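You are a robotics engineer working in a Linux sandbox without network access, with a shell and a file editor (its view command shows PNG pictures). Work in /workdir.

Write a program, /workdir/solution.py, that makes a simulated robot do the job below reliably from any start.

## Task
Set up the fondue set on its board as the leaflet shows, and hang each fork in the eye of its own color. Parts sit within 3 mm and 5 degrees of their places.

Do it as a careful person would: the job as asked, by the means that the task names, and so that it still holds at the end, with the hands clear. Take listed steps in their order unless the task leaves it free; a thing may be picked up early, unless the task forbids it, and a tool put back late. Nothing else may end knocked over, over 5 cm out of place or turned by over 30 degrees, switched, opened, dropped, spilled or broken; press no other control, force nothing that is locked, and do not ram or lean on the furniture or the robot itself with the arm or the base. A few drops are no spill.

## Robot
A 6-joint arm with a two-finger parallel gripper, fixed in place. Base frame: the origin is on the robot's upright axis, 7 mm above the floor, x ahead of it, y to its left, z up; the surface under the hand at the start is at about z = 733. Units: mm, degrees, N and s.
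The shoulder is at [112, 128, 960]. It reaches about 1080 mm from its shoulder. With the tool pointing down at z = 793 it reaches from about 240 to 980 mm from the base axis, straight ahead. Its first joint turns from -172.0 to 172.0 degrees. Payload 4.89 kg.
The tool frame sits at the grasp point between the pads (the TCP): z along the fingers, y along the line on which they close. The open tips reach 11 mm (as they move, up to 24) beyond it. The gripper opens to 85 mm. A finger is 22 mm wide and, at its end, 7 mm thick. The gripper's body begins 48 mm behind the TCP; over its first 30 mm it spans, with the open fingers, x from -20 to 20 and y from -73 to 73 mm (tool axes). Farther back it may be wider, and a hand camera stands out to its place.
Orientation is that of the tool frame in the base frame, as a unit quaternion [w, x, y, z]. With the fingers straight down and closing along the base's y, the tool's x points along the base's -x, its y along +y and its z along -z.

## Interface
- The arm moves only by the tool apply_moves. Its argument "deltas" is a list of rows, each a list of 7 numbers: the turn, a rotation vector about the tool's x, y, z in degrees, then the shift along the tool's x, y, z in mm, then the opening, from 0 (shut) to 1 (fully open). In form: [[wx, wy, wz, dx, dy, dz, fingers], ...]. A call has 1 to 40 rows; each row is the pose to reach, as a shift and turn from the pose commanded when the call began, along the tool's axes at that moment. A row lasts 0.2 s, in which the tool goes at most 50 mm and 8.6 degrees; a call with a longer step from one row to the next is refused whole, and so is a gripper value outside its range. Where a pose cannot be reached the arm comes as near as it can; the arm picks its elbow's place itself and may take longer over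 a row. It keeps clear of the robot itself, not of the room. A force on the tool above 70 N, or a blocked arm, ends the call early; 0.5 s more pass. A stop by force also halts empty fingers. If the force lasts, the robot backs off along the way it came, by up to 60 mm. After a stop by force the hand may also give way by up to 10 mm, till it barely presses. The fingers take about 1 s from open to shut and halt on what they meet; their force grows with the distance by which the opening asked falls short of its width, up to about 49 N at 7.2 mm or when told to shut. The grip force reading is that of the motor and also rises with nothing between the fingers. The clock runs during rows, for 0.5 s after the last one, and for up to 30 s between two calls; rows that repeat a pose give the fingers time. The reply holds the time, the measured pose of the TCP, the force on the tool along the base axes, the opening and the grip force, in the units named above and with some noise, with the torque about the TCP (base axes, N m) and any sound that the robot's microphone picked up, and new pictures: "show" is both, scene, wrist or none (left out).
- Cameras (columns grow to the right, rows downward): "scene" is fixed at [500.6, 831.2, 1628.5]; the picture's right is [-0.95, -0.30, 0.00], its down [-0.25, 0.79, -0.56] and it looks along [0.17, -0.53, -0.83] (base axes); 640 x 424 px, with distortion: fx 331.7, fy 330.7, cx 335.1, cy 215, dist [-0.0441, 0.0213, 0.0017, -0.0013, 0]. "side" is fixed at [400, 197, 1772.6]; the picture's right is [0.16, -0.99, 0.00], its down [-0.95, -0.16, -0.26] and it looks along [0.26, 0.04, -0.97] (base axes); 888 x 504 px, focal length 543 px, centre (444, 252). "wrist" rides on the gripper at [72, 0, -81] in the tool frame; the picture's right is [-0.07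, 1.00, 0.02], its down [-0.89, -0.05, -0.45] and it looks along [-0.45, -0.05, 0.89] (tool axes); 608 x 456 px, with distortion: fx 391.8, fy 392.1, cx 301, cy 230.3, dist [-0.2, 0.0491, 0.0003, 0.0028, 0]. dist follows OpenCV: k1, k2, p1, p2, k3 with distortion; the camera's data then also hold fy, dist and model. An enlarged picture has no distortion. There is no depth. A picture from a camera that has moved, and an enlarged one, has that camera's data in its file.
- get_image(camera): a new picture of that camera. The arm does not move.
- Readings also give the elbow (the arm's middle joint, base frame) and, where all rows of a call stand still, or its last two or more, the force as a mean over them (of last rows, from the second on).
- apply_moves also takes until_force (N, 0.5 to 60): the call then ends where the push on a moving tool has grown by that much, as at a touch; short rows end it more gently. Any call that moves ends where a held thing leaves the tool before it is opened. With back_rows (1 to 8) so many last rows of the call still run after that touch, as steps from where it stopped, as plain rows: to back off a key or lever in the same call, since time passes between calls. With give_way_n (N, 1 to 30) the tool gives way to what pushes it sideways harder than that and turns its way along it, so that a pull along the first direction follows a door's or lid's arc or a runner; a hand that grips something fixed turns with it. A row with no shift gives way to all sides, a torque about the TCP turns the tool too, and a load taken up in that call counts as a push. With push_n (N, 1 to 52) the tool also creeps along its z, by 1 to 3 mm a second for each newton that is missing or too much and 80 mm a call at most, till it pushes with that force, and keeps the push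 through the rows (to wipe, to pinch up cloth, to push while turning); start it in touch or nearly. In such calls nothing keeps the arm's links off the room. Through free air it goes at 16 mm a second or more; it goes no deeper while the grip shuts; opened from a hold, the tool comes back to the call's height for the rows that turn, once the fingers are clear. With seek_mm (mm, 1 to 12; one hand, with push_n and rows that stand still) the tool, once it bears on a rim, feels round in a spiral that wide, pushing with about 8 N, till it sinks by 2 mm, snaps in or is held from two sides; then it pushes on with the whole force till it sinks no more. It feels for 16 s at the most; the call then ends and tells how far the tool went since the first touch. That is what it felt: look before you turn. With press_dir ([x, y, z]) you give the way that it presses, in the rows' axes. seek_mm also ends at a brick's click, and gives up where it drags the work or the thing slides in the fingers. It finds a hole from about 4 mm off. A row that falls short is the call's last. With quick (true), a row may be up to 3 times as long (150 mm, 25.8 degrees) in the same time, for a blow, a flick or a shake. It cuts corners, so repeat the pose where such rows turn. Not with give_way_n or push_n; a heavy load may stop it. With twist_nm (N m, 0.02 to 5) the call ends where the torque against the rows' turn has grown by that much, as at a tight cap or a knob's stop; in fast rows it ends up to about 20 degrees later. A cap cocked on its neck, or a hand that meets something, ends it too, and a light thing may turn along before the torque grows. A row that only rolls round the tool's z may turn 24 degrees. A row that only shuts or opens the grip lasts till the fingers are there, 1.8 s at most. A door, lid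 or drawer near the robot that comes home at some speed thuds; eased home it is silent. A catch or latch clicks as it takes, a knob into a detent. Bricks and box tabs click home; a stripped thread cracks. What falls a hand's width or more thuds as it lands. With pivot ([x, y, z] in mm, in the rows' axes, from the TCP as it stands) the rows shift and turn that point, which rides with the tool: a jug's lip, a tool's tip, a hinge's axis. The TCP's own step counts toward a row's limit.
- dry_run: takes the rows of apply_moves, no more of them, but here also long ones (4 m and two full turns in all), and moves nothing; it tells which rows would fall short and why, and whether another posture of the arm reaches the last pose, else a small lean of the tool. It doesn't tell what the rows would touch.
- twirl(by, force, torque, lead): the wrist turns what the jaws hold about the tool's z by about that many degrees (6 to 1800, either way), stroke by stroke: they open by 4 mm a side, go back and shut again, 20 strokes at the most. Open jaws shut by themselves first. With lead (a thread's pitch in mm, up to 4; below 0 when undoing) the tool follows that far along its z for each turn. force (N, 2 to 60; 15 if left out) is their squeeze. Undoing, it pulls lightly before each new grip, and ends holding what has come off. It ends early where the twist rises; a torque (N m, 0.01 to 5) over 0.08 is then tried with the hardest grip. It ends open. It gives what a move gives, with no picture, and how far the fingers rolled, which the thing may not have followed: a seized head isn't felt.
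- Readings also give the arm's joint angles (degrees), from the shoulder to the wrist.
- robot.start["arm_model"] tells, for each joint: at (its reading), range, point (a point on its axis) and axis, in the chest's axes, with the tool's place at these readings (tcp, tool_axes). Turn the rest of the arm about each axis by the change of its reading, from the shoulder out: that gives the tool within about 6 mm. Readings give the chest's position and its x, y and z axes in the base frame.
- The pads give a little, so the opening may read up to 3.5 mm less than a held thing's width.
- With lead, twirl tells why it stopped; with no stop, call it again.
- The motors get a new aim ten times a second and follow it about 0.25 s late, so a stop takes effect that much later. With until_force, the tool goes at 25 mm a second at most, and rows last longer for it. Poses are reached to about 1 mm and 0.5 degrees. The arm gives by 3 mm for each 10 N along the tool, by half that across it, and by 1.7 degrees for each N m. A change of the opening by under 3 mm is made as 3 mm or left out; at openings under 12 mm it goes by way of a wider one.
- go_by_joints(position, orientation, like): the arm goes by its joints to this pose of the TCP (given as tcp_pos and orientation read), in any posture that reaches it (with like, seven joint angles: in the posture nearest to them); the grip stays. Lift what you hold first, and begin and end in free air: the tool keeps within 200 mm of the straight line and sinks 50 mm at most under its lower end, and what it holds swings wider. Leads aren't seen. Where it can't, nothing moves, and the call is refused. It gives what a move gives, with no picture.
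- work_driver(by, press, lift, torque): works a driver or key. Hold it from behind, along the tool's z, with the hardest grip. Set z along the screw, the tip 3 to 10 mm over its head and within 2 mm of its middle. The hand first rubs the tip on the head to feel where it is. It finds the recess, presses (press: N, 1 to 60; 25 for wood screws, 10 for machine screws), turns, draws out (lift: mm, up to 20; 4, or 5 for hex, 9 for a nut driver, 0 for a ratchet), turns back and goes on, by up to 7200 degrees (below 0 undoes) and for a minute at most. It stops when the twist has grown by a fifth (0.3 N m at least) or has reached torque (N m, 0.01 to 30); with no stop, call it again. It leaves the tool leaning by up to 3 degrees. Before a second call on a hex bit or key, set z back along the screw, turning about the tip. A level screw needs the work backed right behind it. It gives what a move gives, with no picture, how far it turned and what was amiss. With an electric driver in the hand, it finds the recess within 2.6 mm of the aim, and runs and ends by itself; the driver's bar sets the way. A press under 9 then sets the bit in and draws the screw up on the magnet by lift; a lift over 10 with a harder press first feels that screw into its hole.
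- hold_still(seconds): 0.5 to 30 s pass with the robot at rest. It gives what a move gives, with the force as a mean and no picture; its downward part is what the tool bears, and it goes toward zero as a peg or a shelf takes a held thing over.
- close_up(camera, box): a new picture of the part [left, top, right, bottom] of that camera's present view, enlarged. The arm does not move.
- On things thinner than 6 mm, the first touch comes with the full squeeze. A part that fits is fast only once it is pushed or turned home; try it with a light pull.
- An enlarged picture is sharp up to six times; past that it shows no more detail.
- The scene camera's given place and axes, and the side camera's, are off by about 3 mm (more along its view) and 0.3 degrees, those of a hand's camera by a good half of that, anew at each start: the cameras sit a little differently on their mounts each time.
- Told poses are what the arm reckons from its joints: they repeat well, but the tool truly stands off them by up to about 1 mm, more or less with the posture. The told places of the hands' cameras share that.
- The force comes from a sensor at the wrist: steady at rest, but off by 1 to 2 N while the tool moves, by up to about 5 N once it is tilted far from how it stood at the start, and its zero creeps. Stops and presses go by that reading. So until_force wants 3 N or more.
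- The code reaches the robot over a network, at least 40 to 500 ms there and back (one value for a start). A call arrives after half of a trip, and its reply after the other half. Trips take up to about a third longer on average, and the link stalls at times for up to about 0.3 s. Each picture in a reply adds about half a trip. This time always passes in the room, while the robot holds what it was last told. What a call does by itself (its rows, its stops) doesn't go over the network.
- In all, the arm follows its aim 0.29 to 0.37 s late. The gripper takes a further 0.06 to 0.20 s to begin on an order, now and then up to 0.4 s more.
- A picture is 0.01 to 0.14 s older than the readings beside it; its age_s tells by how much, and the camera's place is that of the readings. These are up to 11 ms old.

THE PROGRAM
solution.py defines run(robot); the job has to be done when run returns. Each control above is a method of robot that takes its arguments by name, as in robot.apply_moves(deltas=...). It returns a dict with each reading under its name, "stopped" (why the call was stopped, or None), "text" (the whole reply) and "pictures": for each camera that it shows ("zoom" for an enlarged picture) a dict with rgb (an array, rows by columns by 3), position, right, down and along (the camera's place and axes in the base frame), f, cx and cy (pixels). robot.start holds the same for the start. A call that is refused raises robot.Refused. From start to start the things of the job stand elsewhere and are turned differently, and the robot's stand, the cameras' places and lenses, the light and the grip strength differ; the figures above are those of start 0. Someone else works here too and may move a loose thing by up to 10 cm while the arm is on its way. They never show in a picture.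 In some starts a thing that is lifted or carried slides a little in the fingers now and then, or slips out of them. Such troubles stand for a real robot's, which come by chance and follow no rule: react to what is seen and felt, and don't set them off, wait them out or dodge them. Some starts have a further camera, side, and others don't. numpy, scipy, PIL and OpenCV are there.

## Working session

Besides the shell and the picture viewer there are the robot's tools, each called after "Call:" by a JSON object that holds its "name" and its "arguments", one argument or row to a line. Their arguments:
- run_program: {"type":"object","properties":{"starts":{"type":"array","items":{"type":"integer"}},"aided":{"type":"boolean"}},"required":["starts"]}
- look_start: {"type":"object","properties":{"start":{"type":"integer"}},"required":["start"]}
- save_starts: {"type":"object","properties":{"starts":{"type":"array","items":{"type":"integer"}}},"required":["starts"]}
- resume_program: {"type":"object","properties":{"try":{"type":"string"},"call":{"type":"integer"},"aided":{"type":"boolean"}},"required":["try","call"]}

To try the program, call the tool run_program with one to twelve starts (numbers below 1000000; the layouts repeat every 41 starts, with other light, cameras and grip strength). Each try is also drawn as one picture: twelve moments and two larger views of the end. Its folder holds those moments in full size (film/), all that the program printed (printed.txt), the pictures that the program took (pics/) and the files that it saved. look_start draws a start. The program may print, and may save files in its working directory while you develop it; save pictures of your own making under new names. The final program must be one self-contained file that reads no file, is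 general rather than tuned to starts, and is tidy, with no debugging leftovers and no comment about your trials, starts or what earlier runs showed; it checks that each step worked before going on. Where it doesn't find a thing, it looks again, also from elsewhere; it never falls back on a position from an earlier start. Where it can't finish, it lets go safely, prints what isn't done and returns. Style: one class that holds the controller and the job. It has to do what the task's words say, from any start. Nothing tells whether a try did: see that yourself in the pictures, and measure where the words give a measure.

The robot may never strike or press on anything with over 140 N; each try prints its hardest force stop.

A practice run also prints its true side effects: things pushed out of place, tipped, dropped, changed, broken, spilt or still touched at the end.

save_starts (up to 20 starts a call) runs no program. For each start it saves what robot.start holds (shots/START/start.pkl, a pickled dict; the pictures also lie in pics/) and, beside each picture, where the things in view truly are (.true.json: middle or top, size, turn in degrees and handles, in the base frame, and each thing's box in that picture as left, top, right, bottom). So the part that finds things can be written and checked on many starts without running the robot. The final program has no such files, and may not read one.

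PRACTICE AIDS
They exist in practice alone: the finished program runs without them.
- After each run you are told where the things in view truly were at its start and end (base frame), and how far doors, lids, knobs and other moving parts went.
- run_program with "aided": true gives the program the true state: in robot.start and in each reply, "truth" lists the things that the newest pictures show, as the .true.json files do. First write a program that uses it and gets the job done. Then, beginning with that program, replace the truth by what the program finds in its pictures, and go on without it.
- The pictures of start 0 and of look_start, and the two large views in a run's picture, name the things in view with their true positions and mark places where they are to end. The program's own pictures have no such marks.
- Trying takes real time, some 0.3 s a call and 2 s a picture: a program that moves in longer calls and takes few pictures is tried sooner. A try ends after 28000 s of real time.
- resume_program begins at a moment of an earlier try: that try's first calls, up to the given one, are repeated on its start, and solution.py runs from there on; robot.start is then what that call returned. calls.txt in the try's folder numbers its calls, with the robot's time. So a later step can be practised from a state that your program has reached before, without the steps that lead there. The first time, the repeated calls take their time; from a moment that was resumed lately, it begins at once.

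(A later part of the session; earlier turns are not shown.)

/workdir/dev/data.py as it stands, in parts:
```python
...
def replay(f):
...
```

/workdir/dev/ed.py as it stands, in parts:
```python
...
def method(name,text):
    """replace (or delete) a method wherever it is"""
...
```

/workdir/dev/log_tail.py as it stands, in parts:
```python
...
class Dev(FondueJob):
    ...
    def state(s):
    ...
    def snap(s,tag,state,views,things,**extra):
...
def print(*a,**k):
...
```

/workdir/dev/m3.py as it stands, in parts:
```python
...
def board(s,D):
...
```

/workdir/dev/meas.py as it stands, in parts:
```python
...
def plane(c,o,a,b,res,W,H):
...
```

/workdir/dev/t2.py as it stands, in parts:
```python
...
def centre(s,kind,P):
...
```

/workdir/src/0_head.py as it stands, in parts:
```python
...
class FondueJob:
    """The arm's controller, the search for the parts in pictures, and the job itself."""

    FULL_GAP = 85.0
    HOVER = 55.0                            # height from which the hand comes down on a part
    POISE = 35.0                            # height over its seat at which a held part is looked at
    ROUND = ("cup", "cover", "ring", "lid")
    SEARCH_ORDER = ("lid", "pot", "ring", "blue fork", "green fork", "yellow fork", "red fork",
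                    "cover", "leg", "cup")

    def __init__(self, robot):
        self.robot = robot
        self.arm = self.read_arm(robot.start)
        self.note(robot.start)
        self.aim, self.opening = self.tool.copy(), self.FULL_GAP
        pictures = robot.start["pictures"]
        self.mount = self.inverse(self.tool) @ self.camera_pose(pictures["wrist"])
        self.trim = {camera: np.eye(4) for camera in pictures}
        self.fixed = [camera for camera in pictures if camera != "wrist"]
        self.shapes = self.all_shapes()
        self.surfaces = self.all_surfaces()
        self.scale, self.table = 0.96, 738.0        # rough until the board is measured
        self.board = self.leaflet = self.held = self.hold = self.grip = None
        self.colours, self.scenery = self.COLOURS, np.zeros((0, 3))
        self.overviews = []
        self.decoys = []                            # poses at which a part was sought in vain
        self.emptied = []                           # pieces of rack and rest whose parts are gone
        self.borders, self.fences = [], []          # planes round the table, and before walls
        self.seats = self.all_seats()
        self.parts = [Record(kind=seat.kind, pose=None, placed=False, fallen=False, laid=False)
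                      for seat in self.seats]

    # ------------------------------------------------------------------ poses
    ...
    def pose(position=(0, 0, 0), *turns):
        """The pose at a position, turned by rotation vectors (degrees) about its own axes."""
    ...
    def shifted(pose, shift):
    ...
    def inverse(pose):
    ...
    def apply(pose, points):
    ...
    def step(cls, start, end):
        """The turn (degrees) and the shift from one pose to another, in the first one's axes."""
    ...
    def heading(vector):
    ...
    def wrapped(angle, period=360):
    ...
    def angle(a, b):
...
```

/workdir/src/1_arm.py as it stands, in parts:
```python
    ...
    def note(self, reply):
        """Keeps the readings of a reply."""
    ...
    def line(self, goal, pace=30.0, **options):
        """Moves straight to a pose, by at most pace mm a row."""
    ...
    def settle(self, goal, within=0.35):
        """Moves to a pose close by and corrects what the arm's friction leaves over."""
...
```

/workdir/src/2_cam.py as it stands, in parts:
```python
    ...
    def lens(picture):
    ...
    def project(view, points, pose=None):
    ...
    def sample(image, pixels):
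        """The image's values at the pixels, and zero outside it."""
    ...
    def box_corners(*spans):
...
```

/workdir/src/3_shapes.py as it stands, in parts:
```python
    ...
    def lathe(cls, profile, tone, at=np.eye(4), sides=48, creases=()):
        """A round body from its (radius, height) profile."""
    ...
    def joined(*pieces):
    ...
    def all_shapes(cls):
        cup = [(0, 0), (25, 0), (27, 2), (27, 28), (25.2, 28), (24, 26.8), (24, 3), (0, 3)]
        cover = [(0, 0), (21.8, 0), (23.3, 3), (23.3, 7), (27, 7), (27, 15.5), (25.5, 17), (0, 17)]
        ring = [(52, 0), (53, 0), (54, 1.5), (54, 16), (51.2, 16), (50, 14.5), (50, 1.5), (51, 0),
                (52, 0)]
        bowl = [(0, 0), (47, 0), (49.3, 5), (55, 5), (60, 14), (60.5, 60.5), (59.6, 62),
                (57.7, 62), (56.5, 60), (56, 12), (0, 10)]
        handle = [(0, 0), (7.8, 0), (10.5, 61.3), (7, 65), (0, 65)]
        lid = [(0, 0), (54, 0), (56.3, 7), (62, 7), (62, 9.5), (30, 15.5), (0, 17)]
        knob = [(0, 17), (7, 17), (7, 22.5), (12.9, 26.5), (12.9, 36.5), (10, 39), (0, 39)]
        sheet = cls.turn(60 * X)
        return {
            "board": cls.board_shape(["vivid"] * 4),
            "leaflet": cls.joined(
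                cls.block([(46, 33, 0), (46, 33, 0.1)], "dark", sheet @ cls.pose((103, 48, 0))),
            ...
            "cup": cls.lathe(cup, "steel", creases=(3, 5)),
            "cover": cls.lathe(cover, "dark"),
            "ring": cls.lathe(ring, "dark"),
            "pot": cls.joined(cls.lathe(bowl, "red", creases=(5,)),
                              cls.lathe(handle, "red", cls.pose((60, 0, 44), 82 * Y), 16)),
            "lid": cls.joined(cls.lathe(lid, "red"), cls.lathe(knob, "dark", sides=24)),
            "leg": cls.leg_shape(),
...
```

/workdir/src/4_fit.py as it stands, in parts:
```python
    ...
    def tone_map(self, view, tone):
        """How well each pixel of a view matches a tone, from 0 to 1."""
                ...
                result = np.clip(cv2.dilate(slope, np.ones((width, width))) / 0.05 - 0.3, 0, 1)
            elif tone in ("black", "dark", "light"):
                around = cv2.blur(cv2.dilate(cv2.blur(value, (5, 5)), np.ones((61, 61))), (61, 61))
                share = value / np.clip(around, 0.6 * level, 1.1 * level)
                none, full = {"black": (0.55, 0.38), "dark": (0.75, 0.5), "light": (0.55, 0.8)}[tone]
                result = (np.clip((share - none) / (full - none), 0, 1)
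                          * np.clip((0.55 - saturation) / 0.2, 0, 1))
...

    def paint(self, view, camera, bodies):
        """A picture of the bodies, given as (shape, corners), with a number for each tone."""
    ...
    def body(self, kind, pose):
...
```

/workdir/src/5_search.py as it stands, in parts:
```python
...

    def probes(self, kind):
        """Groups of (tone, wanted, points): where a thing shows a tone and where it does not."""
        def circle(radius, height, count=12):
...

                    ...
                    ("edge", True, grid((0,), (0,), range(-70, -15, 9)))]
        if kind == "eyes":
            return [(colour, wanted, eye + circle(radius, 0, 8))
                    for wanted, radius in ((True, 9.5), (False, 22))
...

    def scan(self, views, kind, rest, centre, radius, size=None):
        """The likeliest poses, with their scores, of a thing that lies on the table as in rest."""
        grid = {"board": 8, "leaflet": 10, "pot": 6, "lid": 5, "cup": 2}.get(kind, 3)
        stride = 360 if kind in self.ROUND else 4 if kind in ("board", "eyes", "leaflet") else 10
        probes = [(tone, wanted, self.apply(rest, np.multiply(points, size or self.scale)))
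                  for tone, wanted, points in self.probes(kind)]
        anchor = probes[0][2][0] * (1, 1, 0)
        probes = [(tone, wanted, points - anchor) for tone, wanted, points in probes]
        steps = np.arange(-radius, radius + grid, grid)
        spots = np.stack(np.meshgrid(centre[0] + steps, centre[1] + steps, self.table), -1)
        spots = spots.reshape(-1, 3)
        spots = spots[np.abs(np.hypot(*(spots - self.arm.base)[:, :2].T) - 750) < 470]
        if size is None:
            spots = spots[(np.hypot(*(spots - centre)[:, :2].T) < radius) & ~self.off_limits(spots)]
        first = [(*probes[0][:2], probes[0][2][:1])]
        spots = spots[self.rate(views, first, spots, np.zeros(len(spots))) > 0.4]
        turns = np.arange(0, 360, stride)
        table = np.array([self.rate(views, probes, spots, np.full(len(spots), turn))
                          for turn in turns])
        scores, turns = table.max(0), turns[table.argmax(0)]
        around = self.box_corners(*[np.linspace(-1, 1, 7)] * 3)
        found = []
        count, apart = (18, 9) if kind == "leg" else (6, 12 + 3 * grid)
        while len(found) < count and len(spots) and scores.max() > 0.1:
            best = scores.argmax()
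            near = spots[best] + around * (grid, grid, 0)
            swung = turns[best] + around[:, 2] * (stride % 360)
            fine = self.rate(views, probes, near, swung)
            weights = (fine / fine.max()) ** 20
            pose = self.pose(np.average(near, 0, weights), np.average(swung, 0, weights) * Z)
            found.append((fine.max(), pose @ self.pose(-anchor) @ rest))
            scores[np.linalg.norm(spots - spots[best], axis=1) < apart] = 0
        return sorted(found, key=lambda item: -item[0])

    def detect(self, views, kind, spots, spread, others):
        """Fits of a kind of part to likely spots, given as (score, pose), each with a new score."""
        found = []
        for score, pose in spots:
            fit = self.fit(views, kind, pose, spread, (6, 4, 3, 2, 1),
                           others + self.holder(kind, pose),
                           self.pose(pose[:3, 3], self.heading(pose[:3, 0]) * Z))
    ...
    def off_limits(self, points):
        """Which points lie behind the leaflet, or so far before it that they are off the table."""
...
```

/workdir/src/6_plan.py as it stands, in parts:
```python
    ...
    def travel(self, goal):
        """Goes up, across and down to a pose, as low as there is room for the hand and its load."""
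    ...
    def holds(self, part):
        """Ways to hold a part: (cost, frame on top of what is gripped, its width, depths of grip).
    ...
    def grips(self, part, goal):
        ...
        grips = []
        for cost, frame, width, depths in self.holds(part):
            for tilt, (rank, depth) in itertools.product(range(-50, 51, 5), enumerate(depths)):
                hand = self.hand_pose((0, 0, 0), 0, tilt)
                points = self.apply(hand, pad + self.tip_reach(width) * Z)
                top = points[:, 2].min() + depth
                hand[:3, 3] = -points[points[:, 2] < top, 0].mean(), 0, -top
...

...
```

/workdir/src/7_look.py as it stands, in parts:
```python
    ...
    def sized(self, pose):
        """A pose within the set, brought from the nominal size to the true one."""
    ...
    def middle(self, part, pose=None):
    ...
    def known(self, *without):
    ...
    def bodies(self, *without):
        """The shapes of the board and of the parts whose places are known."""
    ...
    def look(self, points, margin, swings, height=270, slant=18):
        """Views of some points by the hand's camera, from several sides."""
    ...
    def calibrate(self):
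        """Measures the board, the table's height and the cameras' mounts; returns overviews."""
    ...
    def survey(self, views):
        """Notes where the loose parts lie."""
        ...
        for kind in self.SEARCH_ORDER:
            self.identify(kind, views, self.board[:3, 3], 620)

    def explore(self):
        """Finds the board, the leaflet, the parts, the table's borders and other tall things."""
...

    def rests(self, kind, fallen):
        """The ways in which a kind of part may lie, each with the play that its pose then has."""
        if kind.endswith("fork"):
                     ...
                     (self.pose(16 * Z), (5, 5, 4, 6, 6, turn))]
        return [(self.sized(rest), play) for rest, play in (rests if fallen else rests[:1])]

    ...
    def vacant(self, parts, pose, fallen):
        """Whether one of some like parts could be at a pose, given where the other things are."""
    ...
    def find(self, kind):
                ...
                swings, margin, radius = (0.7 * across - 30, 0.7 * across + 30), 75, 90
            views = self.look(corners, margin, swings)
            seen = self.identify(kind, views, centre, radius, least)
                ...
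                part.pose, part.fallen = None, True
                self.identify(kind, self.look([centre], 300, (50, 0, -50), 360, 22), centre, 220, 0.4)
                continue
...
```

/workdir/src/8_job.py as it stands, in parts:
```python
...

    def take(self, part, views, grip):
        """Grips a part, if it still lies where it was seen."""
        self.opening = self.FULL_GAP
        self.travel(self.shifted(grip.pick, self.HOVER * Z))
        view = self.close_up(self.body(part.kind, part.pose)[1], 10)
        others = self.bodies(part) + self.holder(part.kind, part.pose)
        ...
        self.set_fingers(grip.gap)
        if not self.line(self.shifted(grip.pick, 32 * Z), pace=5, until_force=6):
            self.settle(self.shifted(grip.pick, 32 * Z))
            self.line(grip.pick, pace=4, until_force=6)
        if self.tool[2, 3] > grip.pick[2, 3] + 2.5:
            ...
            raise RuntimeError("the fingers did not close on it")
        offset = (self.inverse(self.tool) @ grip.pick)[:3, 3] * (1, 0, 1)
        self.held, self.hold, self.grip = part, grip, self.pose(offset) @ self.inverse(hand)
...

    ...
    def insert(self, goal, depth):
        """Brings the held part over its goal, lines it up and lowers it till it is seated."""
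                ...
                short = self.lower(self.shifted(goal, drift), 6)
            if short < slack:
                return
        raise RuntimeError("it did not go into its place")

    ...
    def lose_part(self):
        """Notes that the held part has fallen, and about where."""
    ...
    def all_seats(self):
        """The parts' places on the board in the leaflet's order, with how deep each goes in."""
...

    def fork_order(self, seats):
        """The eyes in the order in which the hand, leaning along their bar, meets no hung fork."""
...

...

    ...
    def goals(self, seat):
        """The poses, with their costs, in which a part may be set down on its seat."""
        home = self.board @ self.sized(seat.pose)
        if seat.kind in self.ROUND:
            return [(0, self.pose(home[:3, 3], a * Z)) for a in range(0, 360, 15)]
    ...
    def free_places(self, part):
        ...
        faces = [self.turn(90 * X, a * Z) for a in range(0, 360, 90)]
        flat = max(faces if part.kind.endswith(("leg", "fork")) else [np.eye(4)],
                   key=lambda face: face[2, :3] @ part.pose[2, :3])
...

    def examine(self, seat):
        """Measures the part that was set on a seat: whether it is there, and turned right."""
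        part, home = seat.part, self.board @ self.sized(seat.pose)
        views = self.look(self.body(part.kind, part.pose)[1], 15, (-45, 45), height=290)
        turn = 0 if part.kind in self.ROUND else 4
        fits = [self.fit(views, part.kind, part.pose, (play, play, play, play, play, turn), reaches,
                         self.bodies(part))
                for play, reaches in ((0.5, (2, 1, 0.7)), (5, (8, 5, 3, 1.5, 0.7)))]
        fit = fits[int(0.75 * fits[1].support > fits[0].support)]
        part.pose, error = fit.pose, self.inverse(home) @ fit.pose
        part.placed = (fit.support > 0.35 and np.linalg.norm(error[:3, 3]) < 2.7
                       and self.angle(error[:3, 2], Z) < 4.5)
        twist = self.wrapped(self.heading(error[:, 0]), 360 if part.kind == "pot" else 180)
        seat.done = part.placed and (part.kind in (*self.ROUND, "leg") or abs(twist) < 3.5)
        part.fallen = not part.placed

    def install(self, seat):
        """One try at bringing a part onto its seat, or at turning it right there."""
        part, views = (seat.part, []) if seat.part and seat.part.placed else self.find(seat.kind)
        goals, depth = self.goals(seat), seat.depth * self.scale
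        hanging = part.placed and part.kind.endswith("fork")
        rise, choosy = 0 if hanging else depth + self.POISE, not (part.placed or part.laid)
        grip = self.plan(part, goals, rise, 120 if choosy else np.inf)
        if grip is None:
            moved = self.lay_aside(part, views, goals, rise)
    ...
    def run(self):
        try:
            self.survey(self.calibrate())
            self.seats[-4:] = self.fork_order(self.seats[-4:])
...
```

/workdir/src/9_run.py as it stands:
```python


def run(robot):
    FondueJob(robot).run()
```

```bash
cd /workdir && python - <<'E'
import sys; sys.path.insert(0,'dev'); from ed import *
sub('8','self.survey(self.calibrate())','self.explore()')
sub('0','        self.seats = self.all_seats()\n','        self.random = np.random.default_rng(0)\n        self.seats = self.all_seats()\n')
sub('0','''        self.parts = [Record(kind=seat.kind, pose=None, placed=False, fallen=False, laid=False)
                      for seat in self.seats]''','''        self.parts = [Record(kind=seat.kind, pose=None, placed=False, fallen=False, laid=False)
                      for seat in self.seats]
        self.misses = []                            # poses of the hand at which a grip failed''')
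sub('3','''(25.5, 17), (0, 17)]
        ring''','''(25.5, 17), (7.5, 17)]
        spot = [(0, 17), (7.5, 17), (7.5, 17.1), (0, 17.1)]
        ring''')
sub('3','"cover": cls.lathe(cover, "dark"),','"cover": cls.joined(cls.lathe(cover, "dark"), cls.lathe(spot, "steel", sides=24)),')
sub('3','''        handle = [(0, 0), (7.8, 0), (10.5, 61.3), (7, 65), (0, 65)]
''','''        handle = cls.lathe([(0, 0), (7.8, 0), (10.5, 61.3), (7, 65), (0, 65)], "red",
                           cls.pose((60, 0, 44), 82 * Y), 16)
''')
sub('3','''            "pot": cls.joined(cls.lathe(bowl, "red", creases=(5,)),
                              cls.lathe(handle, "red", cls.pose((60, 0, 44), 82 * Y), 16)),''','''            "pot": cls.joined(cls.lathe(bowl, "red", creases=(5,)), handle),
            "handle": handle,''')
sub('4','''            elif tone in ("black", "dark", "light"):
''','''            elif tone in ("black", "dark", "light"):
                if tone != "light":
                    value = value * (1 + saturation)
                    level = max(float(np.percentile(value[::4, ::4], 65)), 40)
''')
method('examine','''
    def examine(self, seat):
        """Measures the part that was set on a seat: whether it is there, and turned right."""
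        part, home = seat.part, self.home(seat)
        covered = part.kind == "pot" and any(other.kind == "lid" and other.pose[2, 3] > home[2, 3]
                                             for other in self.known())
        kind, others = "handle" if covered else part.kind, self.bodies(part)
        start = self.pose(home[:3, 3], self.heading(part.pose[:, 0]) * Z)
        lean, turn = 2.5 if kind.endswith(self.SLIM) else 0.5, 0 if kind in self.ROUND else 6
        for swings, slant in (((-55, 55), 28), ((30, -30), 14)):
            views = self.look(self.body(kind, start)[1], 15, swings, 290, slant)
            seated = self.fit(views, kind, start, (0.5, 0.5, 0.3, lean, lean, turn),
                              (5, 3, 1.5, 0.7) if turn else (2, 1, 0.7), others)
            free = self.fit(views, kind, start, (5, 5, 5, 5, 5, turn), (8, 5, 3, 1.5, 0.7), others)
            fit = free if 0.75 * free.support > seated.support else seated
            part.pose, error = fit.pose, self.inverse(home) @ fit.pose
            part.placed = (fit.support > 0.4 and np.linalg.norm(error[:3, 3]) < 2.7
                           and self.angle(error[:3, 2], Z) < 4.5)
            twist = self.wrapped(self.heading(error[:, 0]), 360 if part.kind == "pot" else 180)
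            seat.done = part.placed and (part.kind in (*self.ROUND, "leg") or abs(twist) < 3.5)
            if seat.done:
                break
        part.fallen = not part.placed
''')
sub('0','''    SEARCH_ORDER''','''    SLIM = ("leg", "fork")
    SEARCH_ORDER''')
sub('8','part.kind.endswith(("leg", "fork"))','part.kind.endswith(self.SLIM)')
sub('8','''    def fork_order(''','''    def home(self, seat):
        return self.board @ self.sized(seat.pose)

    def fork_order(''')
sub('8','''        home = self.board @ self.sized(seat.pose)
        if seat.kind in self.ROUND''','''        home = self.home(seat)
        if seat.kind in self.ROUND''')
sub('8','''            if short < slack:
                return
''','''            if short < -4:
                raise RuntimeError("nothing bears it where it should sit")
            if short < slack:
                return
''')
# approach direction
sub('8','''        self.travel(self.shifted(grip.pick, self.HOVER * Z))
''','''        self.travel(self.above(grip.pick, self.HOVER))
''')
sub('8','''        if not self.line(self.shifted(grip.pick, 32 * Z), pace=5, until_force=6):
            self.settle(self.shifted(grip.pick, 32 * Z))
''','''        self.misses.append(grip.pick)
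        if not self.line(self.above(grip.pick, 32), pace=5, until_force=6):
            self.settle(self.above(grip.pick, 32))
''')
sub('8','''        offset = (self.inverse(self.tool) @ grip.pick)''','''        self.misses.pop()
        offset = (self.inverse(self.tool) @ grip.pick)''')
sub('8','''    def take(self''','''    def above(self, pose, height):
        """The pose, raised in such a way that each finger stays in its plane."""
        return self.shifted(pose, height * (Z - pose[2, 1] * pose[:3, 1]))

    def take(self''')
sub('6','''        for cost, frame, width, depths in self.holds(part):
            for tilt, (rank''','''        for cost, frame, width, depths in self.holds(part):
            cost += 150 * frame[2, 1] ** 2
            cost += 25 * sum(np.linalg.norm(miss[:3, 3] - frame[:3, 3]) < 25
                             and abs(miss[:3, 1] @ frame[:3, 1]) > 0.9 for miss in self.misses)
            for tilt, (rank''')
E
cat > dev/drop_extra.py <<'E'

Base=Dev
class Dev(Base):
    """drops each part once on its way, to practise the recovery"""
    KINDS=('cup','cover','leg','ring','pot','lid','fork')
    DATA=True
    def rise(s,h):
        s.rng=getattr(s,'rng',None) or np.random.default_rng()
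        if s.held and s.held.kind.split()[-1] in s.KINDS and not getattr(s.held,'dropped',0) and s.rng.random()<.25: s.held.dropped=1; s.dropnow=.9
        return super().rise(h)
    def carry(s,pose):
        if s.held.kind.split()[-1] in s.KINDS and not getattr(s.held,'dropped',0): s.held.dropped=1; s.dropnow=.1
        return super().carry(pose)
    def follow(s,poses,**o):
        if getattr(s,'dropnow',False):
            i=int(s.rng.uniform(s.dropnow,1.05)*len(poses)); a=max(i-30,0); s.dropnow=False
            if a: super().follow(poses[:a])
            P=(poses+[poses[-1]]*6)[a:i+3]
            rows=[np.r_[(*s.step(s.aim,p),0 if j+a<i else min(1,(s.hold.width+14)/85))].tolist() for j,p in enumerate(P)]
            s.note(s.robot.apply_moves(deltas=rows)); s.aim=s.tool.copy(); s.L('DROP',s.held.kind,i,len(poses),'from',s.tool[:3,3]); s.victim=s.held; s.lose_part()
        return super().follow(poses,**o)
    def track_board(s):
        super().track_board(); p=getattr(s,'victim',None); s.victim=None
        if p is not None and s.DATA:
            st=s.state(); V=s.look([s.middle(p)],300,(50,0,-50),360,24)
            T=[t for t in s.robot.truth if t['name'].replace('fondue ','').endswith(p.kind)]
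            T=[t for t in T if all(np.linalg.norm(s.middle(q)-t['centre'])>8 for q in s.known(p))]
            if T:
                t=min(T,key=lambda t:np.linalg.norm(t['centre']-s.middle(p)))
                s.L('LIES',p.kind,'moved',t['centre']-s.middle(p),'onboard',s.apply(s.inverse(s.board),t['centre']),'tilt',t['tilt'])
                V+=s.look([t['centre']],max(t['size'])/2+35,(-60,0,60),290,26)
                s.snap('data_'+p.kind,st,V,[],kind=p.kind,t=t)
    def install(s,seat):
        try:
            if seat.tries>7: raise LookupError('too many tries')
            super().install(seat)
        except LookupError as e:
            s.L('SKIP',e); s.seats=[x for x in s.seats if x is not seat and not (x.kind in {'cup':('cover',),'leg':('ring','pot','lid'),'ring':('pot','lid'),'pot':('lid',)}.get(seat.kind,()))]
            for p in s.parts:
                if p.kind=='leg' and p.fallen and not p.placed: s.parts=[q for q in s.parts if q is not p]; break
E
cat dev/build.sh; cat dev/t8.py | head -30
```

```text
#!/bin/bash
cd /workdir; cat src/[0-8]*.py ${1:-src/9_run.py} > solution.py; python3 -m py_compile solution.py
from data import *
o=[]
for r in ('017_start3','017_start18','014_start4','017_start13','017_start22','017_start6','017_start12','015_start24'):
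    _,V,d=replay(r+'/*survey.pkl'); s,_,_=replay(r+'/*find_cup.pkl'); s.scenery=np.zeros((0,3)); s.borders=[]; s.fences=[]
    W=[v for v in V if v.camera=='wrist']; s.calibrate=lambda:W; s.picture=lambda c:([v for v in V if v.camera==c]+V[:1])[0]
    t=time.time(); s.explore(); print(r,'%.0fs'%(time.time()-t),len(s.scenery),[p.pose[:2,3].round() for p in s.known() if p.kind=='leg'])
    G=s.board[:3,3]+np.stack(np.meshgrid(np.arange(500,-500,-5.),np.arange(850,-850,-5.),0,indexing='ij'),-1)[:,:,0]
    I=sum(s.sample(v.rgb*v.usable[...,None],s.project(v,G)).astype(float) for v in W)/np.maximum(1,sum(s.sample(v.usable,s.project(v,G)).astype(float) for v in W))[...,None]
    I=I[...,::-1].astype(np.uint8).copy(); I[abs(s.on_table(G))<3]=(255,0,0)
    for n,q in s.fences: I[abs(G@n-q)<3]=(0,0,255)
    I[cKDTree(s.tall_things(V)[:,:2].tolist()+s.scenery[:len(s.scenery)-len(s.surfaces['leaflet']),:2].tolist()+[[0,0]]).query(G[...,:2])[0]<4]=(255,0,255); o.append(I)
cv2.imwrite('v/a.jpg',np.vstack([np.hstack(o[:4]),np.hstack(o[4:])]))
```

```bash
cd /workdir && python - <<'E'
import sys; sys.path.insert(0,'dev'); from ed import *
sub('5','''    def probes(self, kind):
''','''    def probes(self, kind, upright=True):
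''')
sub('5','''        if kind == "eyes":
''','''        if kind == "leg" and not upright:
            return [("black", True, np.r_[grid((0, -9, 9), (0,), (66, 52)), grid((-9, 9), (0,), (76,))]),
                    ("black", True, grid((0, -9, 9), (0,), (4, 20, 36))),
                    ("black", False, grid((-19, 19), (0,), (8, 40, 72))),
                    ("black", False, grid((0, -9, 9), (0,), (-7, 87)))]
        if kind == "eyes":
''')
method('rate','''
    def anchored(self, kind, rest, size):
        """The place of the first probe of a thing that lies as in rest, and all probes from there."""
        probes = [(tone, wanted, self.apply(rest, np.multiply(points, size)))
                  for tone, wanted, points in self.probes(kind, rest[2, 2] > 0.7)]
        anchor = probes[0][2][0]
        return anchor, [(tone, wanted, points - anchor) for tone, wanted, points in probes]

    def rate(self, views, probes, spots, turns=np.eye(3)):
        """How well the probes match with a thing at each spot and turn (a matrix), from 0 to 1."""
        scores = np.ones(len(spots))
        for tone, wanted, points in probes:
            live = scores > 0.1
            places = spots[live, None] + points @ (turns[live] if turns.ndim > 2 else turns).mT
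            hits = seen = 0
            for view in views:
                pixels = self.project(view, places)
                usable = self.sample(view.usable, pixels)
                match = self.sample(self.tone_map(view, tone), pixels)
                hits = hits + ((match if wanted else 1 - match) * usable).sum(1)
                seen = seen + usable.sum(1)
            scores[live] *= hits / np.maximum(seen, 0.7 * len(points))
            scores[~live] = 0
        return scores

    @staticmethod
    def matrices(turns):
        return Rotation.from_rotvec(turns, degrees=True).as_matrix()
'''.replace('(turns[live] if turns.ndim > 2 else turns).mT','(turns.T if turns.ndim == 2 else turns[live].swapaxes(1, 2))'))
method('scan','''
    def scan(self, views, kind, rest, centre, radius, size=None):
        """The likeliest poses, with their scores, of a thing that lies on the table as in rest."""
        grid = {"board": 8, "leaflet": 10, "pot": 6, "lid": 5, "cup": 2}.get(kind, 3)
        stride = 360 if kind in self.ROUND else 4 if kind in ("board", "eyes", "leaflet") else 10
        anchor, probes = self.anchored(kind, rest, size or self.scale)
        steps = np.arange(-radius, radius + grid, grid)
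        spots = np.meshgrid(centre[0] + steps, centre[1] + steps, self.table + anchor[2])
        spots = np.stack(spots, -1).reshape(-1, 3)
        spots = spots[np.abs(np.hypot(*(spots - self.arm.base)[:, :2].T) - 750) < 470]
        if size is None:
            spots = spots[(np.hypot(*(spots - centre)[:, :2].T) < radius) & ~self.off_limits(spots)]
        spots = spots[self.rate(views, [(probes[0][0], True, np.zeros((1, 3)))], spots) > 0.4]
        turns = np.arange(0, 360, stride)
        table = np.array([self.rate(views, probes, spots, self.matrices(a * Z)) for a in turns])
        scores, turns = table.max(0), turns[table.argmax(0)]
        around = self.box_corners(*[np.linspace(-1, 1, 7)] * 3)
        found = []
        count, apart = (18, 9) if kind == "leg" and rest[2, 2] > 0.7 else (6, 12 + 3 * grid)
        while len(found) < count and len(spots) and scores.max() > 0.1:
            best = scores.argmax()
            near = spots[best] + around * (grid, grid, 0)
            swung = turns[best] * Z + around * (0, 0, stride % 360)
            fine = self.rate(views, probes, near, self.matrices(swung))
            weights = (fine / fine.max()) ** 20
            pose = self.pose(np.average(near, 0, weights), np.average(swung, 0, weights))
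            found.append((fine.max(), pose @ self.pose(-anchor) @ rest))
            scores[np.linalg.norm(spots - spots[best], axis=1) < apart] = 0
        return sorted(found, key=lambda item: -item[0])

    def rummage(self, views, kind, centre, radius):
        """The likeliest poses, with their scores, of a part that may lie at any height and slant."""
        slim = kind.endswith(self.SLIM)
        rest = self.turn(90 * slim * X)
        anchor, probes = self.anchored(kind, rest, self.scale)
        spots = self.random.uniform((-radius, -radius, 0), (radius, radius, 200), (20 * radius ** 2, 3))
        spots += (*centre[:2], self.table)
        spots = spots[self.rate(views, [(probes[0][0], True, np.zeros((1, 3)))], spots) > 0.55]
        if not len(spots):
            return []
        spots = self.random.choice(spots, 60000)
        turns = (self.matrices(self.random.uniform(0, 360, spots.shape) * Z)
                 @ self.matrices(self.random.normal(0, (30, 25, 0), spots.shape)))
        best = np.argsort(-self.rate(views, probes, spots, turns))[:300]
        spots, turns = spots[best], turns[best]
        for spread in np.geomspace(5, 0.7, 10):
            moves = self.random.normal(0, spread, (2, 30, 3)) * (np.arange(30) > 0)[:, None]
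            spots = (spots[:, None] + moves[0]).reshape(-1, 3)
            turns = (turns[:, None] @ self.matrices(2.5 * moves[1])).reshape(-1, 3, 3)
            scores = self.rate(views, probes, spots, turns)
            best = np.arange(0, len(spots), 30) + scores.reshape(-1, 30).argmax(1)
            spots, turns, scores = spots[best], turns[best], scores[best]
        middles, found = spots - turns @ anchor, []
        while len(found) < 8 and scores.max() > 0.15:
            best = scores.argmax()
            pose = self.pose(middles[best])
            pose[:3, :3] = turns[best]
            found.append((scores[best], pose @ rest))
            scores[np.linalg.norm(middles - middles[best], axis=1) < 7] = 0
        return found

    def veiled(self, view, kind, bodies):
        """The view as the probes of a kind see it when they make little of the known bodies."""
        labels, maps = self.paint(view, view.pose, bodies), {}
        width = int(3 * view.lens[0, 0] / abs(view.pose[2, 3] - self.table)) | 1
        for tone, _, _ in self.probes(kind):
            shade = {"black": "dark", "light": "steel"}.get(tone, tone)
            alike = labels > 0 if tone == "edge" else labels == self.TONES.index(shade)
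            veil = cv2.dilate(alike.astype(np.float32), np.ones((width, width)))
            maps[tone] = self.tone_map(view, tone) * (1 - 0.6 * veil)
        return Record(**{**vars(view), "maps": maps})
''')
method('identify','''
    def candidates(self, loose, views, centre, radius):
        """Fits to all that might be one of some like parts, around a place."""
        kind, others = loose[0].kind, self.bodies(*loose)
        fallen = [part for part in loose if part.fallen]
        (rest, play), *toppled = self.rests(kind)
        fits = self.detect(views, kind, self.scan(views, kind, rest, centre, radius), play, others)
        if not fallen:
            return fits
        others = self.bodies(*fallen)
        veiled = [self.veiled(view, kind, others) for view in views]
        for rest, play in toppled:
            spots = self.scan(veiled, kind, rest, centre, radius)
            fits += self.detect(views, kind, spots, play, others)
        if views is not self.overviews:
            spots = self.rummage(veiled, kind, centre, radius)
            spots += [(0.7, part.pose) for part in fallen if part.pose is not None]
            fits += self.detect(views, kind, [(0.85 * score, pose) for score, pose in spots],
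                                (5, 5, 5, 10, 10, 10), others)
        return fits

    def identify(self, kind, views, centre, radius, least=0.25):
        """Renews the poses of the loose parts of a kind around a place; returns those seen.

        At least so large a share of a part's outline has to show in the views.
        """
        def apart(part, point):
            return 15 if part.pose is None else np.linalg.norm((part.pose[:3, 3] - point)[:2])

        loose = [part for part in self.parts if part.kind == kind and not part.placed]
        if not any(apart(part, centre) < radius for part in loose):
            return []
        fits = [fit for fit in self.candidates(loose, views, centre, radius)
                if fit.support > least and fit.score > 0.37 * least]
        seen, fallen = [], any(part.fallen for part in loose)
        for fit in sorted(fits, key=lambda fit: -fit.score):
            decoy = views is self.overviews and any(
                np.linalg.norm((fit.pose - pose)[:3, 3]) < 10 for pose in self.decoys)
            stray = seen and apart(seen[0], fit.pose[:3, 3]) > 100
            if loose and not decoy and not stray and self.vacant(loose, fit.pose, fallen):
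                loose.sort(key=lambda part: apart(part, fit.pose[:3, 3]))
                seen.append(loose.pop(0))
                seen[-1].pose = fit.pose
        return seen
''')
sub('7','''    def rests(self, kind, fallen):
        """The ways in which a kind of part may lie, each with the play that its pose then has."""''','''    def rests(self, kind):
        """How a kind of part lies at first and how after a fall, each with its pose's play."""''')
sub('7','for rest, play in (rests if fallen else rests[:1])]','for rest, play in rests]')
sub('7','views = self.look(corners, margin, swings)','views = self.look(corners, margin, swings, slant=26 if part.fallen else 18)')
sub('7','(50, 0, -50), 360, 22)','(50, 0, -50), 360, 24)')
E
cat dev/off_tail.py; dev/build.sh dev/off_tail.py; cat > dev/t9.py <<'E'
from data import *
# re-run identify on saved find snaps and compare with truth
C={'cup':(0,0,14),'cover':(0,0,8.7),'ring':(0,0,8),'pot':(32,0,31.5),'lid':(0,0,19.5),'leg':(0,0,40)}
def err(s,p,T):
    m=s.apply(p.pose,np.array(C.get(p.kind,(0,0,-18)))*s.scale); return min(np.linalg.norm(m-t['centre']) for t in T if t['name'].replace('fondue ','').endswith(p.kind))
for r in ('017_start3','017_start18','014_start4','017_start13','017_start22','017_start6','017_start12','015_start24'):
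    _,V,d=replay(r+'/*survey.pkl'); s,_,_=replay(r+'/*find_cup.pkl'); W=[v for v in V if v.camera=='wrist']
    for p in s.parts: p.fallen=False
    t=time.time(); s.survey(W); print(r,'%.0fs'%(time.time()-t),[p.pose is not None and round(err(s,p,d['truth']),1) for p in s.parts])
E
python dev/t9.py
```

```text
017_start3 15s [np.float64(0.8), np.float64(1.4), np.float64(1.1), False, False, np.float64(0.4), np.float64(2.1), np.float64(0.5), np.float64(0.7), np.float64(1.0), np.float64(1.2), np.float64(0.6)]
017_start18 14s [np.float64(0.8), np.float64(0.9), np.float64(0.6), np.float64(0.8), False, np.float64(0.8), np.float64(0.4), np.float64(0.8), np.float64(0.5), np.float64(0.5), np.float64(1.5), np.float64(1.2)]
014_start4 11s [np.float64(1.3), np.float64(0.9), np.float64(1.4), np.float64(1.7), np.float64(1.2), np.float64(1.2), np.float64(1.0), np.float64(0.6), np.float64(2.0), np.float64(2.3), np.float64(1.7), np.float64(1.4)]
017_start13 15s [False, np.float64(1.0), np.float64(1.1), np.float64(1.8), np.float64(0.6), np.float64(1.3), np.float64(2.3), np.float64(1.8), np.float64(1.5), np.float64(1.9), np.float64(2.1), np.float64(1.4)]
017_start22 16s [np.float64(0.5), np.float64(0.6), np.float64(0.6), np.float64(1.0), np.float64(0.7), np.float64(0.7), np.float64(1.1), np.float64(0.8), np.float64(0.7), np.float64(1.3), np.float64(1.6), np.float64(1.2)]
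017_start6 16s [np.float64(3.8), np.float64(1.1), np.float64(1.1), np.float64(1.0), np.float64(1.0), np.float64(0.8), np.float64(1.8), np.float64(1.0), np.float64(1.8), np.float64(1.5), np.float64(3.3), np.float64(1.4)]
017_start12 15s [np.float64(0.8), np.float64(0.8), np.float64(0.5), np.float64(0.7), np.float64(0.8), np.float64(0.4), np.float64(1.1), np.float64(1.2), np.float64(0.5), np.float64(0.3), np.float64(5.1), np.float64(1.1)]
015_start24 14s [np.float64(1.1), np.float64(1.1), np.float64(0.7), np.float64(1.0), np.float64(1.4), np.float64(0.6), np.float64(1.8), np.float64(1.0), np.float64(2.0), np.float64(2.2), np.float64(2.1), np.float64(1.4)]
```

```bash
cd /workdir && cat > dev/t10.py <<'E'
from data import *
for r,k in (('017_start3','leg'),('017_start18','leg'),('017_start13','cup'),('017_start6','cup')):
    _,V,d=replay(r+'/*survey.pkl'); s,_,_=replay(r+'/*find_cup.pkl'); W=[v for v in V if v.camera=='wrist']; s.overviews=W
    T=[t for t in d['truth'] if t['name'].endswith(k)]
    loose=[p for p in s.parts if p.kind==k]
    print(r,k,'before',[p.pose is not None for p in loose])
    F=s.candidates(loose,W,s.board[:3,3],620)
    for f in sorted(F,key=lambda f:-f.score)[:7]:
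        m=s.middle(loose[0],f.pose); print('   %.2f sup %.2f err %.1f'%(f.score,f.support,min(np.linalg.norm(m-t['centre']) for t in T)),np.array(f.supports))
E
python dev/t10.py
```

```text
017_start3 leg before [True, True, True]
   0.52 sup 0.86 err 1.1 [0.91 0.   0.   0.   0.   0.   0.43 0.88]
   0.50 sup 0.67 err 1.0 [0.62 0.   0.   0.   0.   0.   0.   0.72]
   0.34 sup 0.88 err 1.1 [0.91 0.   0.   0.   0.   0.   0.4  0.89]
   0.29 sup 0.39 err 11.7 [0.34 0.   0.   0.   0.   0.   0.   0.43]
   0.23 sup 0.39 err 9.9 [0.5  0.   0.   0.   0.   0.   0.19 0.37]
   0.22 sup 0.67 err 220.8 [0.67 0.5  0.19 0.   0.   0.   0.63 0.9 ]
   0.21 sup 0.36 err 9.8 [0.34 0.   0.   0.   0.   0.   0.   0.38]
017_start18 leg before [True, True, True]
   0.54 sup 0.85 err 0.6 [0.94 0.   0.   0.   0.   0.   0.   0.71]
   0.47 sup 0.78 err 0.8 [0.79 0.   0.   0.   0.   0.   0.   0.77]
   0.40 sup 0.81 err 0.8 [0.85 0.   0.   0.   0.   0.   0.   0.76]
   0.37 sup 0.83 err 0.7 [0.92 0.   0.   0.   0.   0.   0.   0.69]
   0.31 sup 0.53 err 10.0 [0.56 0.   0.   0.   0.   0.   0.   0.48]
   0.27 sup 0.50 err 364.3 [0.   0.   0.   0.   0.   0.   0.48 0.53]
   0.24 sup 0.47 err 12.9 [0.38 0.   0.   0.   0.   0.   0.   0.54]
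017_start13 cup before [True]
   0.24 sup 0.41 err 257.4 [0.42 0.48 0.36 0.   0.   0.31 0.47 0.42]
   0.22 sup 0.40 err 174.2 [0.46 0.36 0.   0.   0.   0.   0.36 0.39]
   0.18 sup 0.37 err 218.0 [0.39 0.   0.   0.   0.   0.   0.33 0.4 ]
   0.17 sup 0.36 err 135.3 [0.41 0.38 0.   0.   0.   0.   0.3  0.33]
   0.17 sup 0.37 err 130.7 [0.38 0.36 0.   0.   0.   0.   0.34 0.4 ]
   0.13 sup 0.30 err 111.1 [0.29 0.34 0.   0.   0.   0.67 0.28 0.25]
017_start6 cup before [True]
   0.21 sup 0.40 err 3.8 [0.45 0.42 0.35 0.   0.   0.   0.   0.  ]
   0.15 sup 0.36 err 469.3 [0.   0.   0.   0.   0.   0.   0.37 0.34]
   0.14 sup 0.35 err 379.5 [0.36 0.34 0.   0.   0.   0.   0.33 0.39]
   0.14 sup 0.33 err 362.9 [0.3  0.36 0.   0.   0.   0.   0.33 0.33]
   0.11 sup 0.26 err 455.4 [0.23 0.   0.   0.   0.   0.   0.22 0.31]
   0.09 sup 0.21 err 454.3 [0.19 0.07 0.   0.   0.   0.   0.23 0.24]
```

```bash
cd /workdir && cat > dev/t10.py <<'E'
from data import *
o=[]
for r,k in (('017_start13','cup'),('017_start6','cup'),('017_start3','cup')):
    _,V,d=replay(r+'/*survey.pkl'); s,_,_=replay(r+'/*find_cup.pkl'); W=[v for v in V if v.camera=='wrist']; s.overviews=W
    t=[t for t in d['truth'] if t['name'].endswith(k)]; print([(x['name'],x['centre']) for x in t], s.parts[0].pose[:3,3]); t=t[0]
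    a,P=s.anchored(k,np.eye(4),s.scale); sp=(s.parts[0].pose[:3,3]+a)[None]
    print([s.rate(W,[p],sp) for p in P],s.rate(W,[('edge',True,np.zeros((1,3)))],sp))
    print([(round(sc,2),(p[:3,3]-s.parts[0].pose[:3,3]).round()) for sc,p in s.scan(W,k,np.eye(4),s.board[:3,3],620)])
_,V,d=replay('017_start3/*survey.pkl'); s,_,_=replay('017_start3/*find_cup.pkl'); W=[v for v in V if v.camera=='wrist']
print([p.pose[:3,3] for p in s.parts if p.kind=='leg'], s.scale)
s.survey(W); print([p.pose is not None and p.pose[:3,3] for p in s.parts if p.kind=='leg'])
E
python dev/t10.py; grep -n "def identify" -A28 solution.py | head -40
```

```text
[('burner cup', [637.0, 214.0, 744.0])] [637.64 213.22 730.99]
[array([0.88]), array([0.82]), array([0.52]), array([1.])] [0.63]
[(np.float64(0.58), array([228., 120.,  -0.])), (np.float64(0.55), array([  76., -156.,    0.])), (np.float64(0.5), array([  78., -202.,    0.])), (np.float64(0.47), array([  81., -107.,    0.])), (np.float64(0.45), array([ 72., -81.,   0.])), (np.float64(0.45), array([  63., -114.,    0.]))]
[('burner cup', [843.0, 219.0, 751.0])] [842.16 217.77 737.41]
[array([0.84]), array([0.93]), array([0.57]), array([1.])] [0.85]
[(np.float64(0.51), array([-1., -2., -0.])), (np.float64(0.43), array([-248., -380.,   -0.])), (np.float64(0.42), array([-141., -430.,   -0.])), (np.float64(0.42), array([-217., -287.,   -0.])), (np.float64(0.42), array([-279., -376.,   -0.])), (np.float64(0.41), array([-253., -278.,    0.]))]
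[('burner cup', [693.0, 523.0, 749.0])] [693.56 522.46 735.48]
[array([0.83]), array([0.84]), array([0.81]), array([1.])] [0.81]
[(np.float64(0.69), array([-1., -3.,  0.])), (np.float64(0.61), array([  3., 276.,   0.])), (np.float64(0.59), array([ 186., -167.,    0.])), (np.float64(0.58), array([ 67., 394.,  -0.])), (np.float64(0.56), array([-52., 337.,   0.])), (np.float64(0.56), array([  39., -424.,    0.]))]
[array([1014.46,  -24.99,  740.31]), array([891.34, 849.43, 740.31]), array([894.9 , 801.98, 740.31])] 0.9650509535952775
[array([1014.43,  -25.05,  740.31]), False, False]
1354:    def identify(self, kind, views, centre, radius, least=0.25):
1355-        """Renews the poses of the loose parts of a kind around a place; returns those seen.
1356-
1357-        At least so large a share of a part's outline has to show in the views.
1358-        """
1359-        def apart(part, point):
1360-            return 15 if part.pose is None else np.linalg.norm((part.pose[:3, 3] - point)[:2])
1361-
1362-        loose = [part for part in self.parts if part.kind == kind and not part.placed]
1363-        if not any(apart(part, centre) < radius for part in loose):
1364-            return []
1365-        fits = [fit for fit in self.candidates(loose, views, centre, radius)
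1366-                if fit.support > least and fit.score > 0.37 * least]
1367-        seen, fallen = [], any(part.fallen for part in loose)
1368-        for fit in sorted(fits, key=lambda fit: -fit.score):
1369-            decoy = views is self.overviews and any(
1370-                np.linalg.norm((fit.pose - pose)[:3, 3]) < 10 for pose in self.decoys)
1371-            stray = seen and apart(seen[0], fit.pose[:3, 3]) > 100
1372-            if loose and not decoy and not stray and self.vacant(loose, fit.pose, fallen):
1373-                loose.sort(key=lambda part: apart(part, fit.pose[:3, 3]))
1374-                seen.append(loose.pop(0))
1375-                seen[-1].pose = fit.pose
1376-        return seen
1377-
1378-    def vacant(self, parts, pose, fallen):
1379-        """Whether one of some like parts could be at a pose, given where the other things are."""
1380-        kind, middle = parts[0].kind, self.middle(parts[0], pose)
1381-        on_board = np.all(np.abs(self.apply(self.inverse(self.board), middle)[:2]) < (125, 90))
1382-        if on_board and not fallen:
```

```bash
cd /workdir && python - <<'E'
import sys; sys.path.insert(0,'dev'); from ed import *
sub('4','if tone != "light":','if tone == "dark":              # on wood, the parts stand out by being dull')
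sub('5','''[("black", True, np.r_[grid((0, -9, 9), (0,), (66, 52)), grid((-9, 9), (0,), (76,))]),
                    ("black", True, grid((0, -9, 9), (0,), (4, 20, 36))),
                    ("black", False, grid((-19, 19), (0,), (8, 40, 72))),
                    ("black", False, grid((0, -9, 9), (0,), (-7, 87)))]''','''[("dark", True, grid((0, -9, 9), (0,), (68, 56, 44))),
                    ("dark", True, grid((0, -9, 9), (0,), (4, 16, 28))),
                    ("dark", False, grid((-19, 19), (0,), (8, 40, 72))),
                    ("dark", False, grid((0, -9, 9), (0,), (-7, 87)))]''')
sub('7','self.board[:3, 3], 620)','self.board[:3, 3], 680)')
E
dev/build.sh dev/off_tail.py; sed -i "s/round(err(s,p,d\['truth'\]),1)/float(round(err(s,p,d['truth']),1))/" dev/t9.py; python dev/t9.py; cat dev/log_tail.py dev/drop_extra.py > dev/drop_tail.py; dev/build.sh dev/drop_tail.py
```

```text
017_start3 15s [0.8, 1.4, 1.1, False, False, 0.4, 2.1, 0.5, 0.7, 1.0, 1.2, 0.6]
017_start18 14s [0.8, 0.9, 0.6, 0.7, False, 0.8, 0.4, 0.8, 0.5, 0.5, 1.5, 1.2]
014_start4 11s [1.3, 0.9, 1.4, 1.7, 1.2, 1.2, 1.0, 0.6, 2.0, 2.3, 1.7, 1.4]
017_start13 14s [1.2, 1.0, 1.1, 1.9, 0.6, 1.3, 2.3, 1.8, 1.5, 1.9, 2.1, 1.4]
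017_start22 16s [0.5, 0.6, 0.6, 1.0, 0.8, 0.7, 1.1, 0.8, 0.7, 1.3, 1.6, 1.2]
017_start6 15s [0.9, 1.1, 1.1, 1.0, 1.0, 0.8, 1.8, 1.0, 1.8, 1.5, 3.3, 1.4]
017_start12 14s [0.8, 0.8, 0.5, 0.7, 0.8, 0.4, 1.1, 1.2, 0.5, 0.3, 5.1, 1.1]
015_start24 12s [1.1, 1.1, 0.6, 1.0, 1.4, 0.6, 1.8, 1.0, 2.0, 2.2, 2.1, 1.4]
```

```bash
cd /workdir && dev/build.sh dev/off_tail.py; cat > dev/t10.py <<'E'
from data import *
for r,k in (('017_start3','leg'),('017_start18','leg')):
    _,V,d=replay(r+'/*survey.pkl'); s,_,_=replay(r+'/*find_cup.pkl'); W=[v for v in V if v.camera=='wrist']; s.overviews=W
    T=[t for t in d['truth'] if t['name'].endswith(k)]; print([t['centre'] for t in T], s.board[:3,3])
    loose=[p for p in s.parts if p.kind==k]
    F=s.candidates(loose,W,s.board[:3,3],680)
    for f in sorted(F,key=lambda f:-f.score)[:5]:
        m=s.middle(loose[0],f.pose); print('   %.2f sup %.2f'%(f.score,f.support),m,s.vacant(loose,f.pose,False))
E
python dev/t10.py
```

```text
[[939.0, -9.0, 778.0], [977.0, -17.0, 778.0], [1015.0, -25.0, 778.0]] [870.72 321.47 735.48]
   0.52 sup 0.86 [1014.44  -25.05  778.91] True
   0.50 sup 0.67 [1014.62  -24.86  778.91] True
   0.33 sup 0.88 [1014.44  -24.96  778.91] True
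   0.29 sup 0.41 [1021.65  -34.55  778.91] True
   0.24 sup 0.41 [1024.07  -21.23  778.91] True
[[345.0, -686.0, 787.0], [378.0, -711.0, 787.0], [392.0, -750.0, 787.0]] [ 545.65 -354.82  742.91]
   0.54 sup 0.85 [ 392.4  -749.74  787.39] True
   0.45 sup 0.82 [ 345.58 -686.26  787.39] True
   0.37 sup 0.84 [ 392.39 -749.51  787.39] True
   0.30 sup 0.51 [ 392.21 -760.    787.39] True
   0.29 sup 0.53 [ 327.42 -322.09  787.39] False
```

```bash
cd /workdir && cat > dev/t10.py <<'E'
from data import *
o=[]
for r,k in (('017_start3','leg'),('017_start18','leg')):
    _,V,d=replay(r+'/*survey.pkl'); s,_,_=replay(r+'/*find_cup.pkl'); W=[v for v in V if v.camera=='wrist']; s.overviews=W
    T=[t for t in d['truth'] if t['name'].endswith(k)]
    rest=s.rests('leg')[0][0]; a,P=s.anchored(k,rest,s.scale)
    for t in T:
        sp=np.array([[*t['centre'][:2],s.table+a[2]]]); R=s.matrices(t['yaw']*Z)
        print([s.rate(W,[p],sp,R)[0].round(2) for p in P], s.off_limits(sp), s.apply(s.inverse(s.leaflet.pose),sp))
    print([(float(round(sc,2)),p[:2,3].round().tolist()) for sc,p in s.scan(W,k,rest,s.board[:3,3],680)])
E
python dev/t10.py | sed 's/np.float64//g'
```

```text
[(1.0), (1.0), (0.84), (0.06), (0.43)] [False] [[361.9  -10.89  68.52]]
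[(0.99), (0.98), (0.92), (0.06), (0.49)] [False] [[360.65  27.92  68.52]]
[(1.0), (0.97), (1.0), (0.5), (1.0)] [False] [[359.41  66.73  68.52]]
[(0.75, [1018.0, -25.0]), (0.72, [1021.0, -35.0]), (0.61, [1012.0, -26.0]), (0.58, [1021.0, -19.0]), (0.56, [1016.0, -32.0]), (0.38, [1012.0, -19.0]), (0.38, [913.0, 867.0]), (0.36, [660.0, 309.0]), (0.35, [908.0, 860.0]), (0.34, [909.0, 213.0]), (0.33, [900.0, 855.0]), (0.33, [684.0, 105.0]), (0.3, [1001.0, -30.0]), (0.3, [902.0, 205.0]), (0.29, [892.0, 848.0]), (0.29, [673.0, 62.0]), (0.29, [899.0, 803.0]), (0.27, [868.0, 389.0])]
[(0.98), (0.96), (0.82), (0.57), (0.71)] [False] [[ 406.11 -163.12   70.18]]
[(0.93), (0.83), (1.0), (0.44), (0.75)] [False] [[ 407.25 -121.73   70.18]]
[(0.86), (0.84), (1.0), (0.55), (1.0)] [False] [[430.83 -87.66  70.18]]
[(0.64, [393.0, -755.0]), (0.59, [389.0, -762.0]), (0.55, [343.0, -691.0]), (0.55, [327.0, -324.0]), (0.52, [342.0, -699.0]), (0.49, [349.0, -345.0]), (0.45, [345.0, -329.0]), (0.45, [413.0, -584.0]), (0.44, [392.0, -746.0]), (0.43, [336.0, -324.0]), (0.43, [118.0, -473.0]), (0.42, [387.0, -754.0]), (0.42, [358.0, -330.0]), (0.39, [274.0, -465.0]), (0.37, [338.0, -332.0]), (0.37, [429.0, -596.0]), (0.36, [957.0, 42.0]), (0.35, [928.0, 6.0])]
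```

```bash
cd /workdir && dev/build.sh dev/drop_tail.py && echo built
```

```text
built
```

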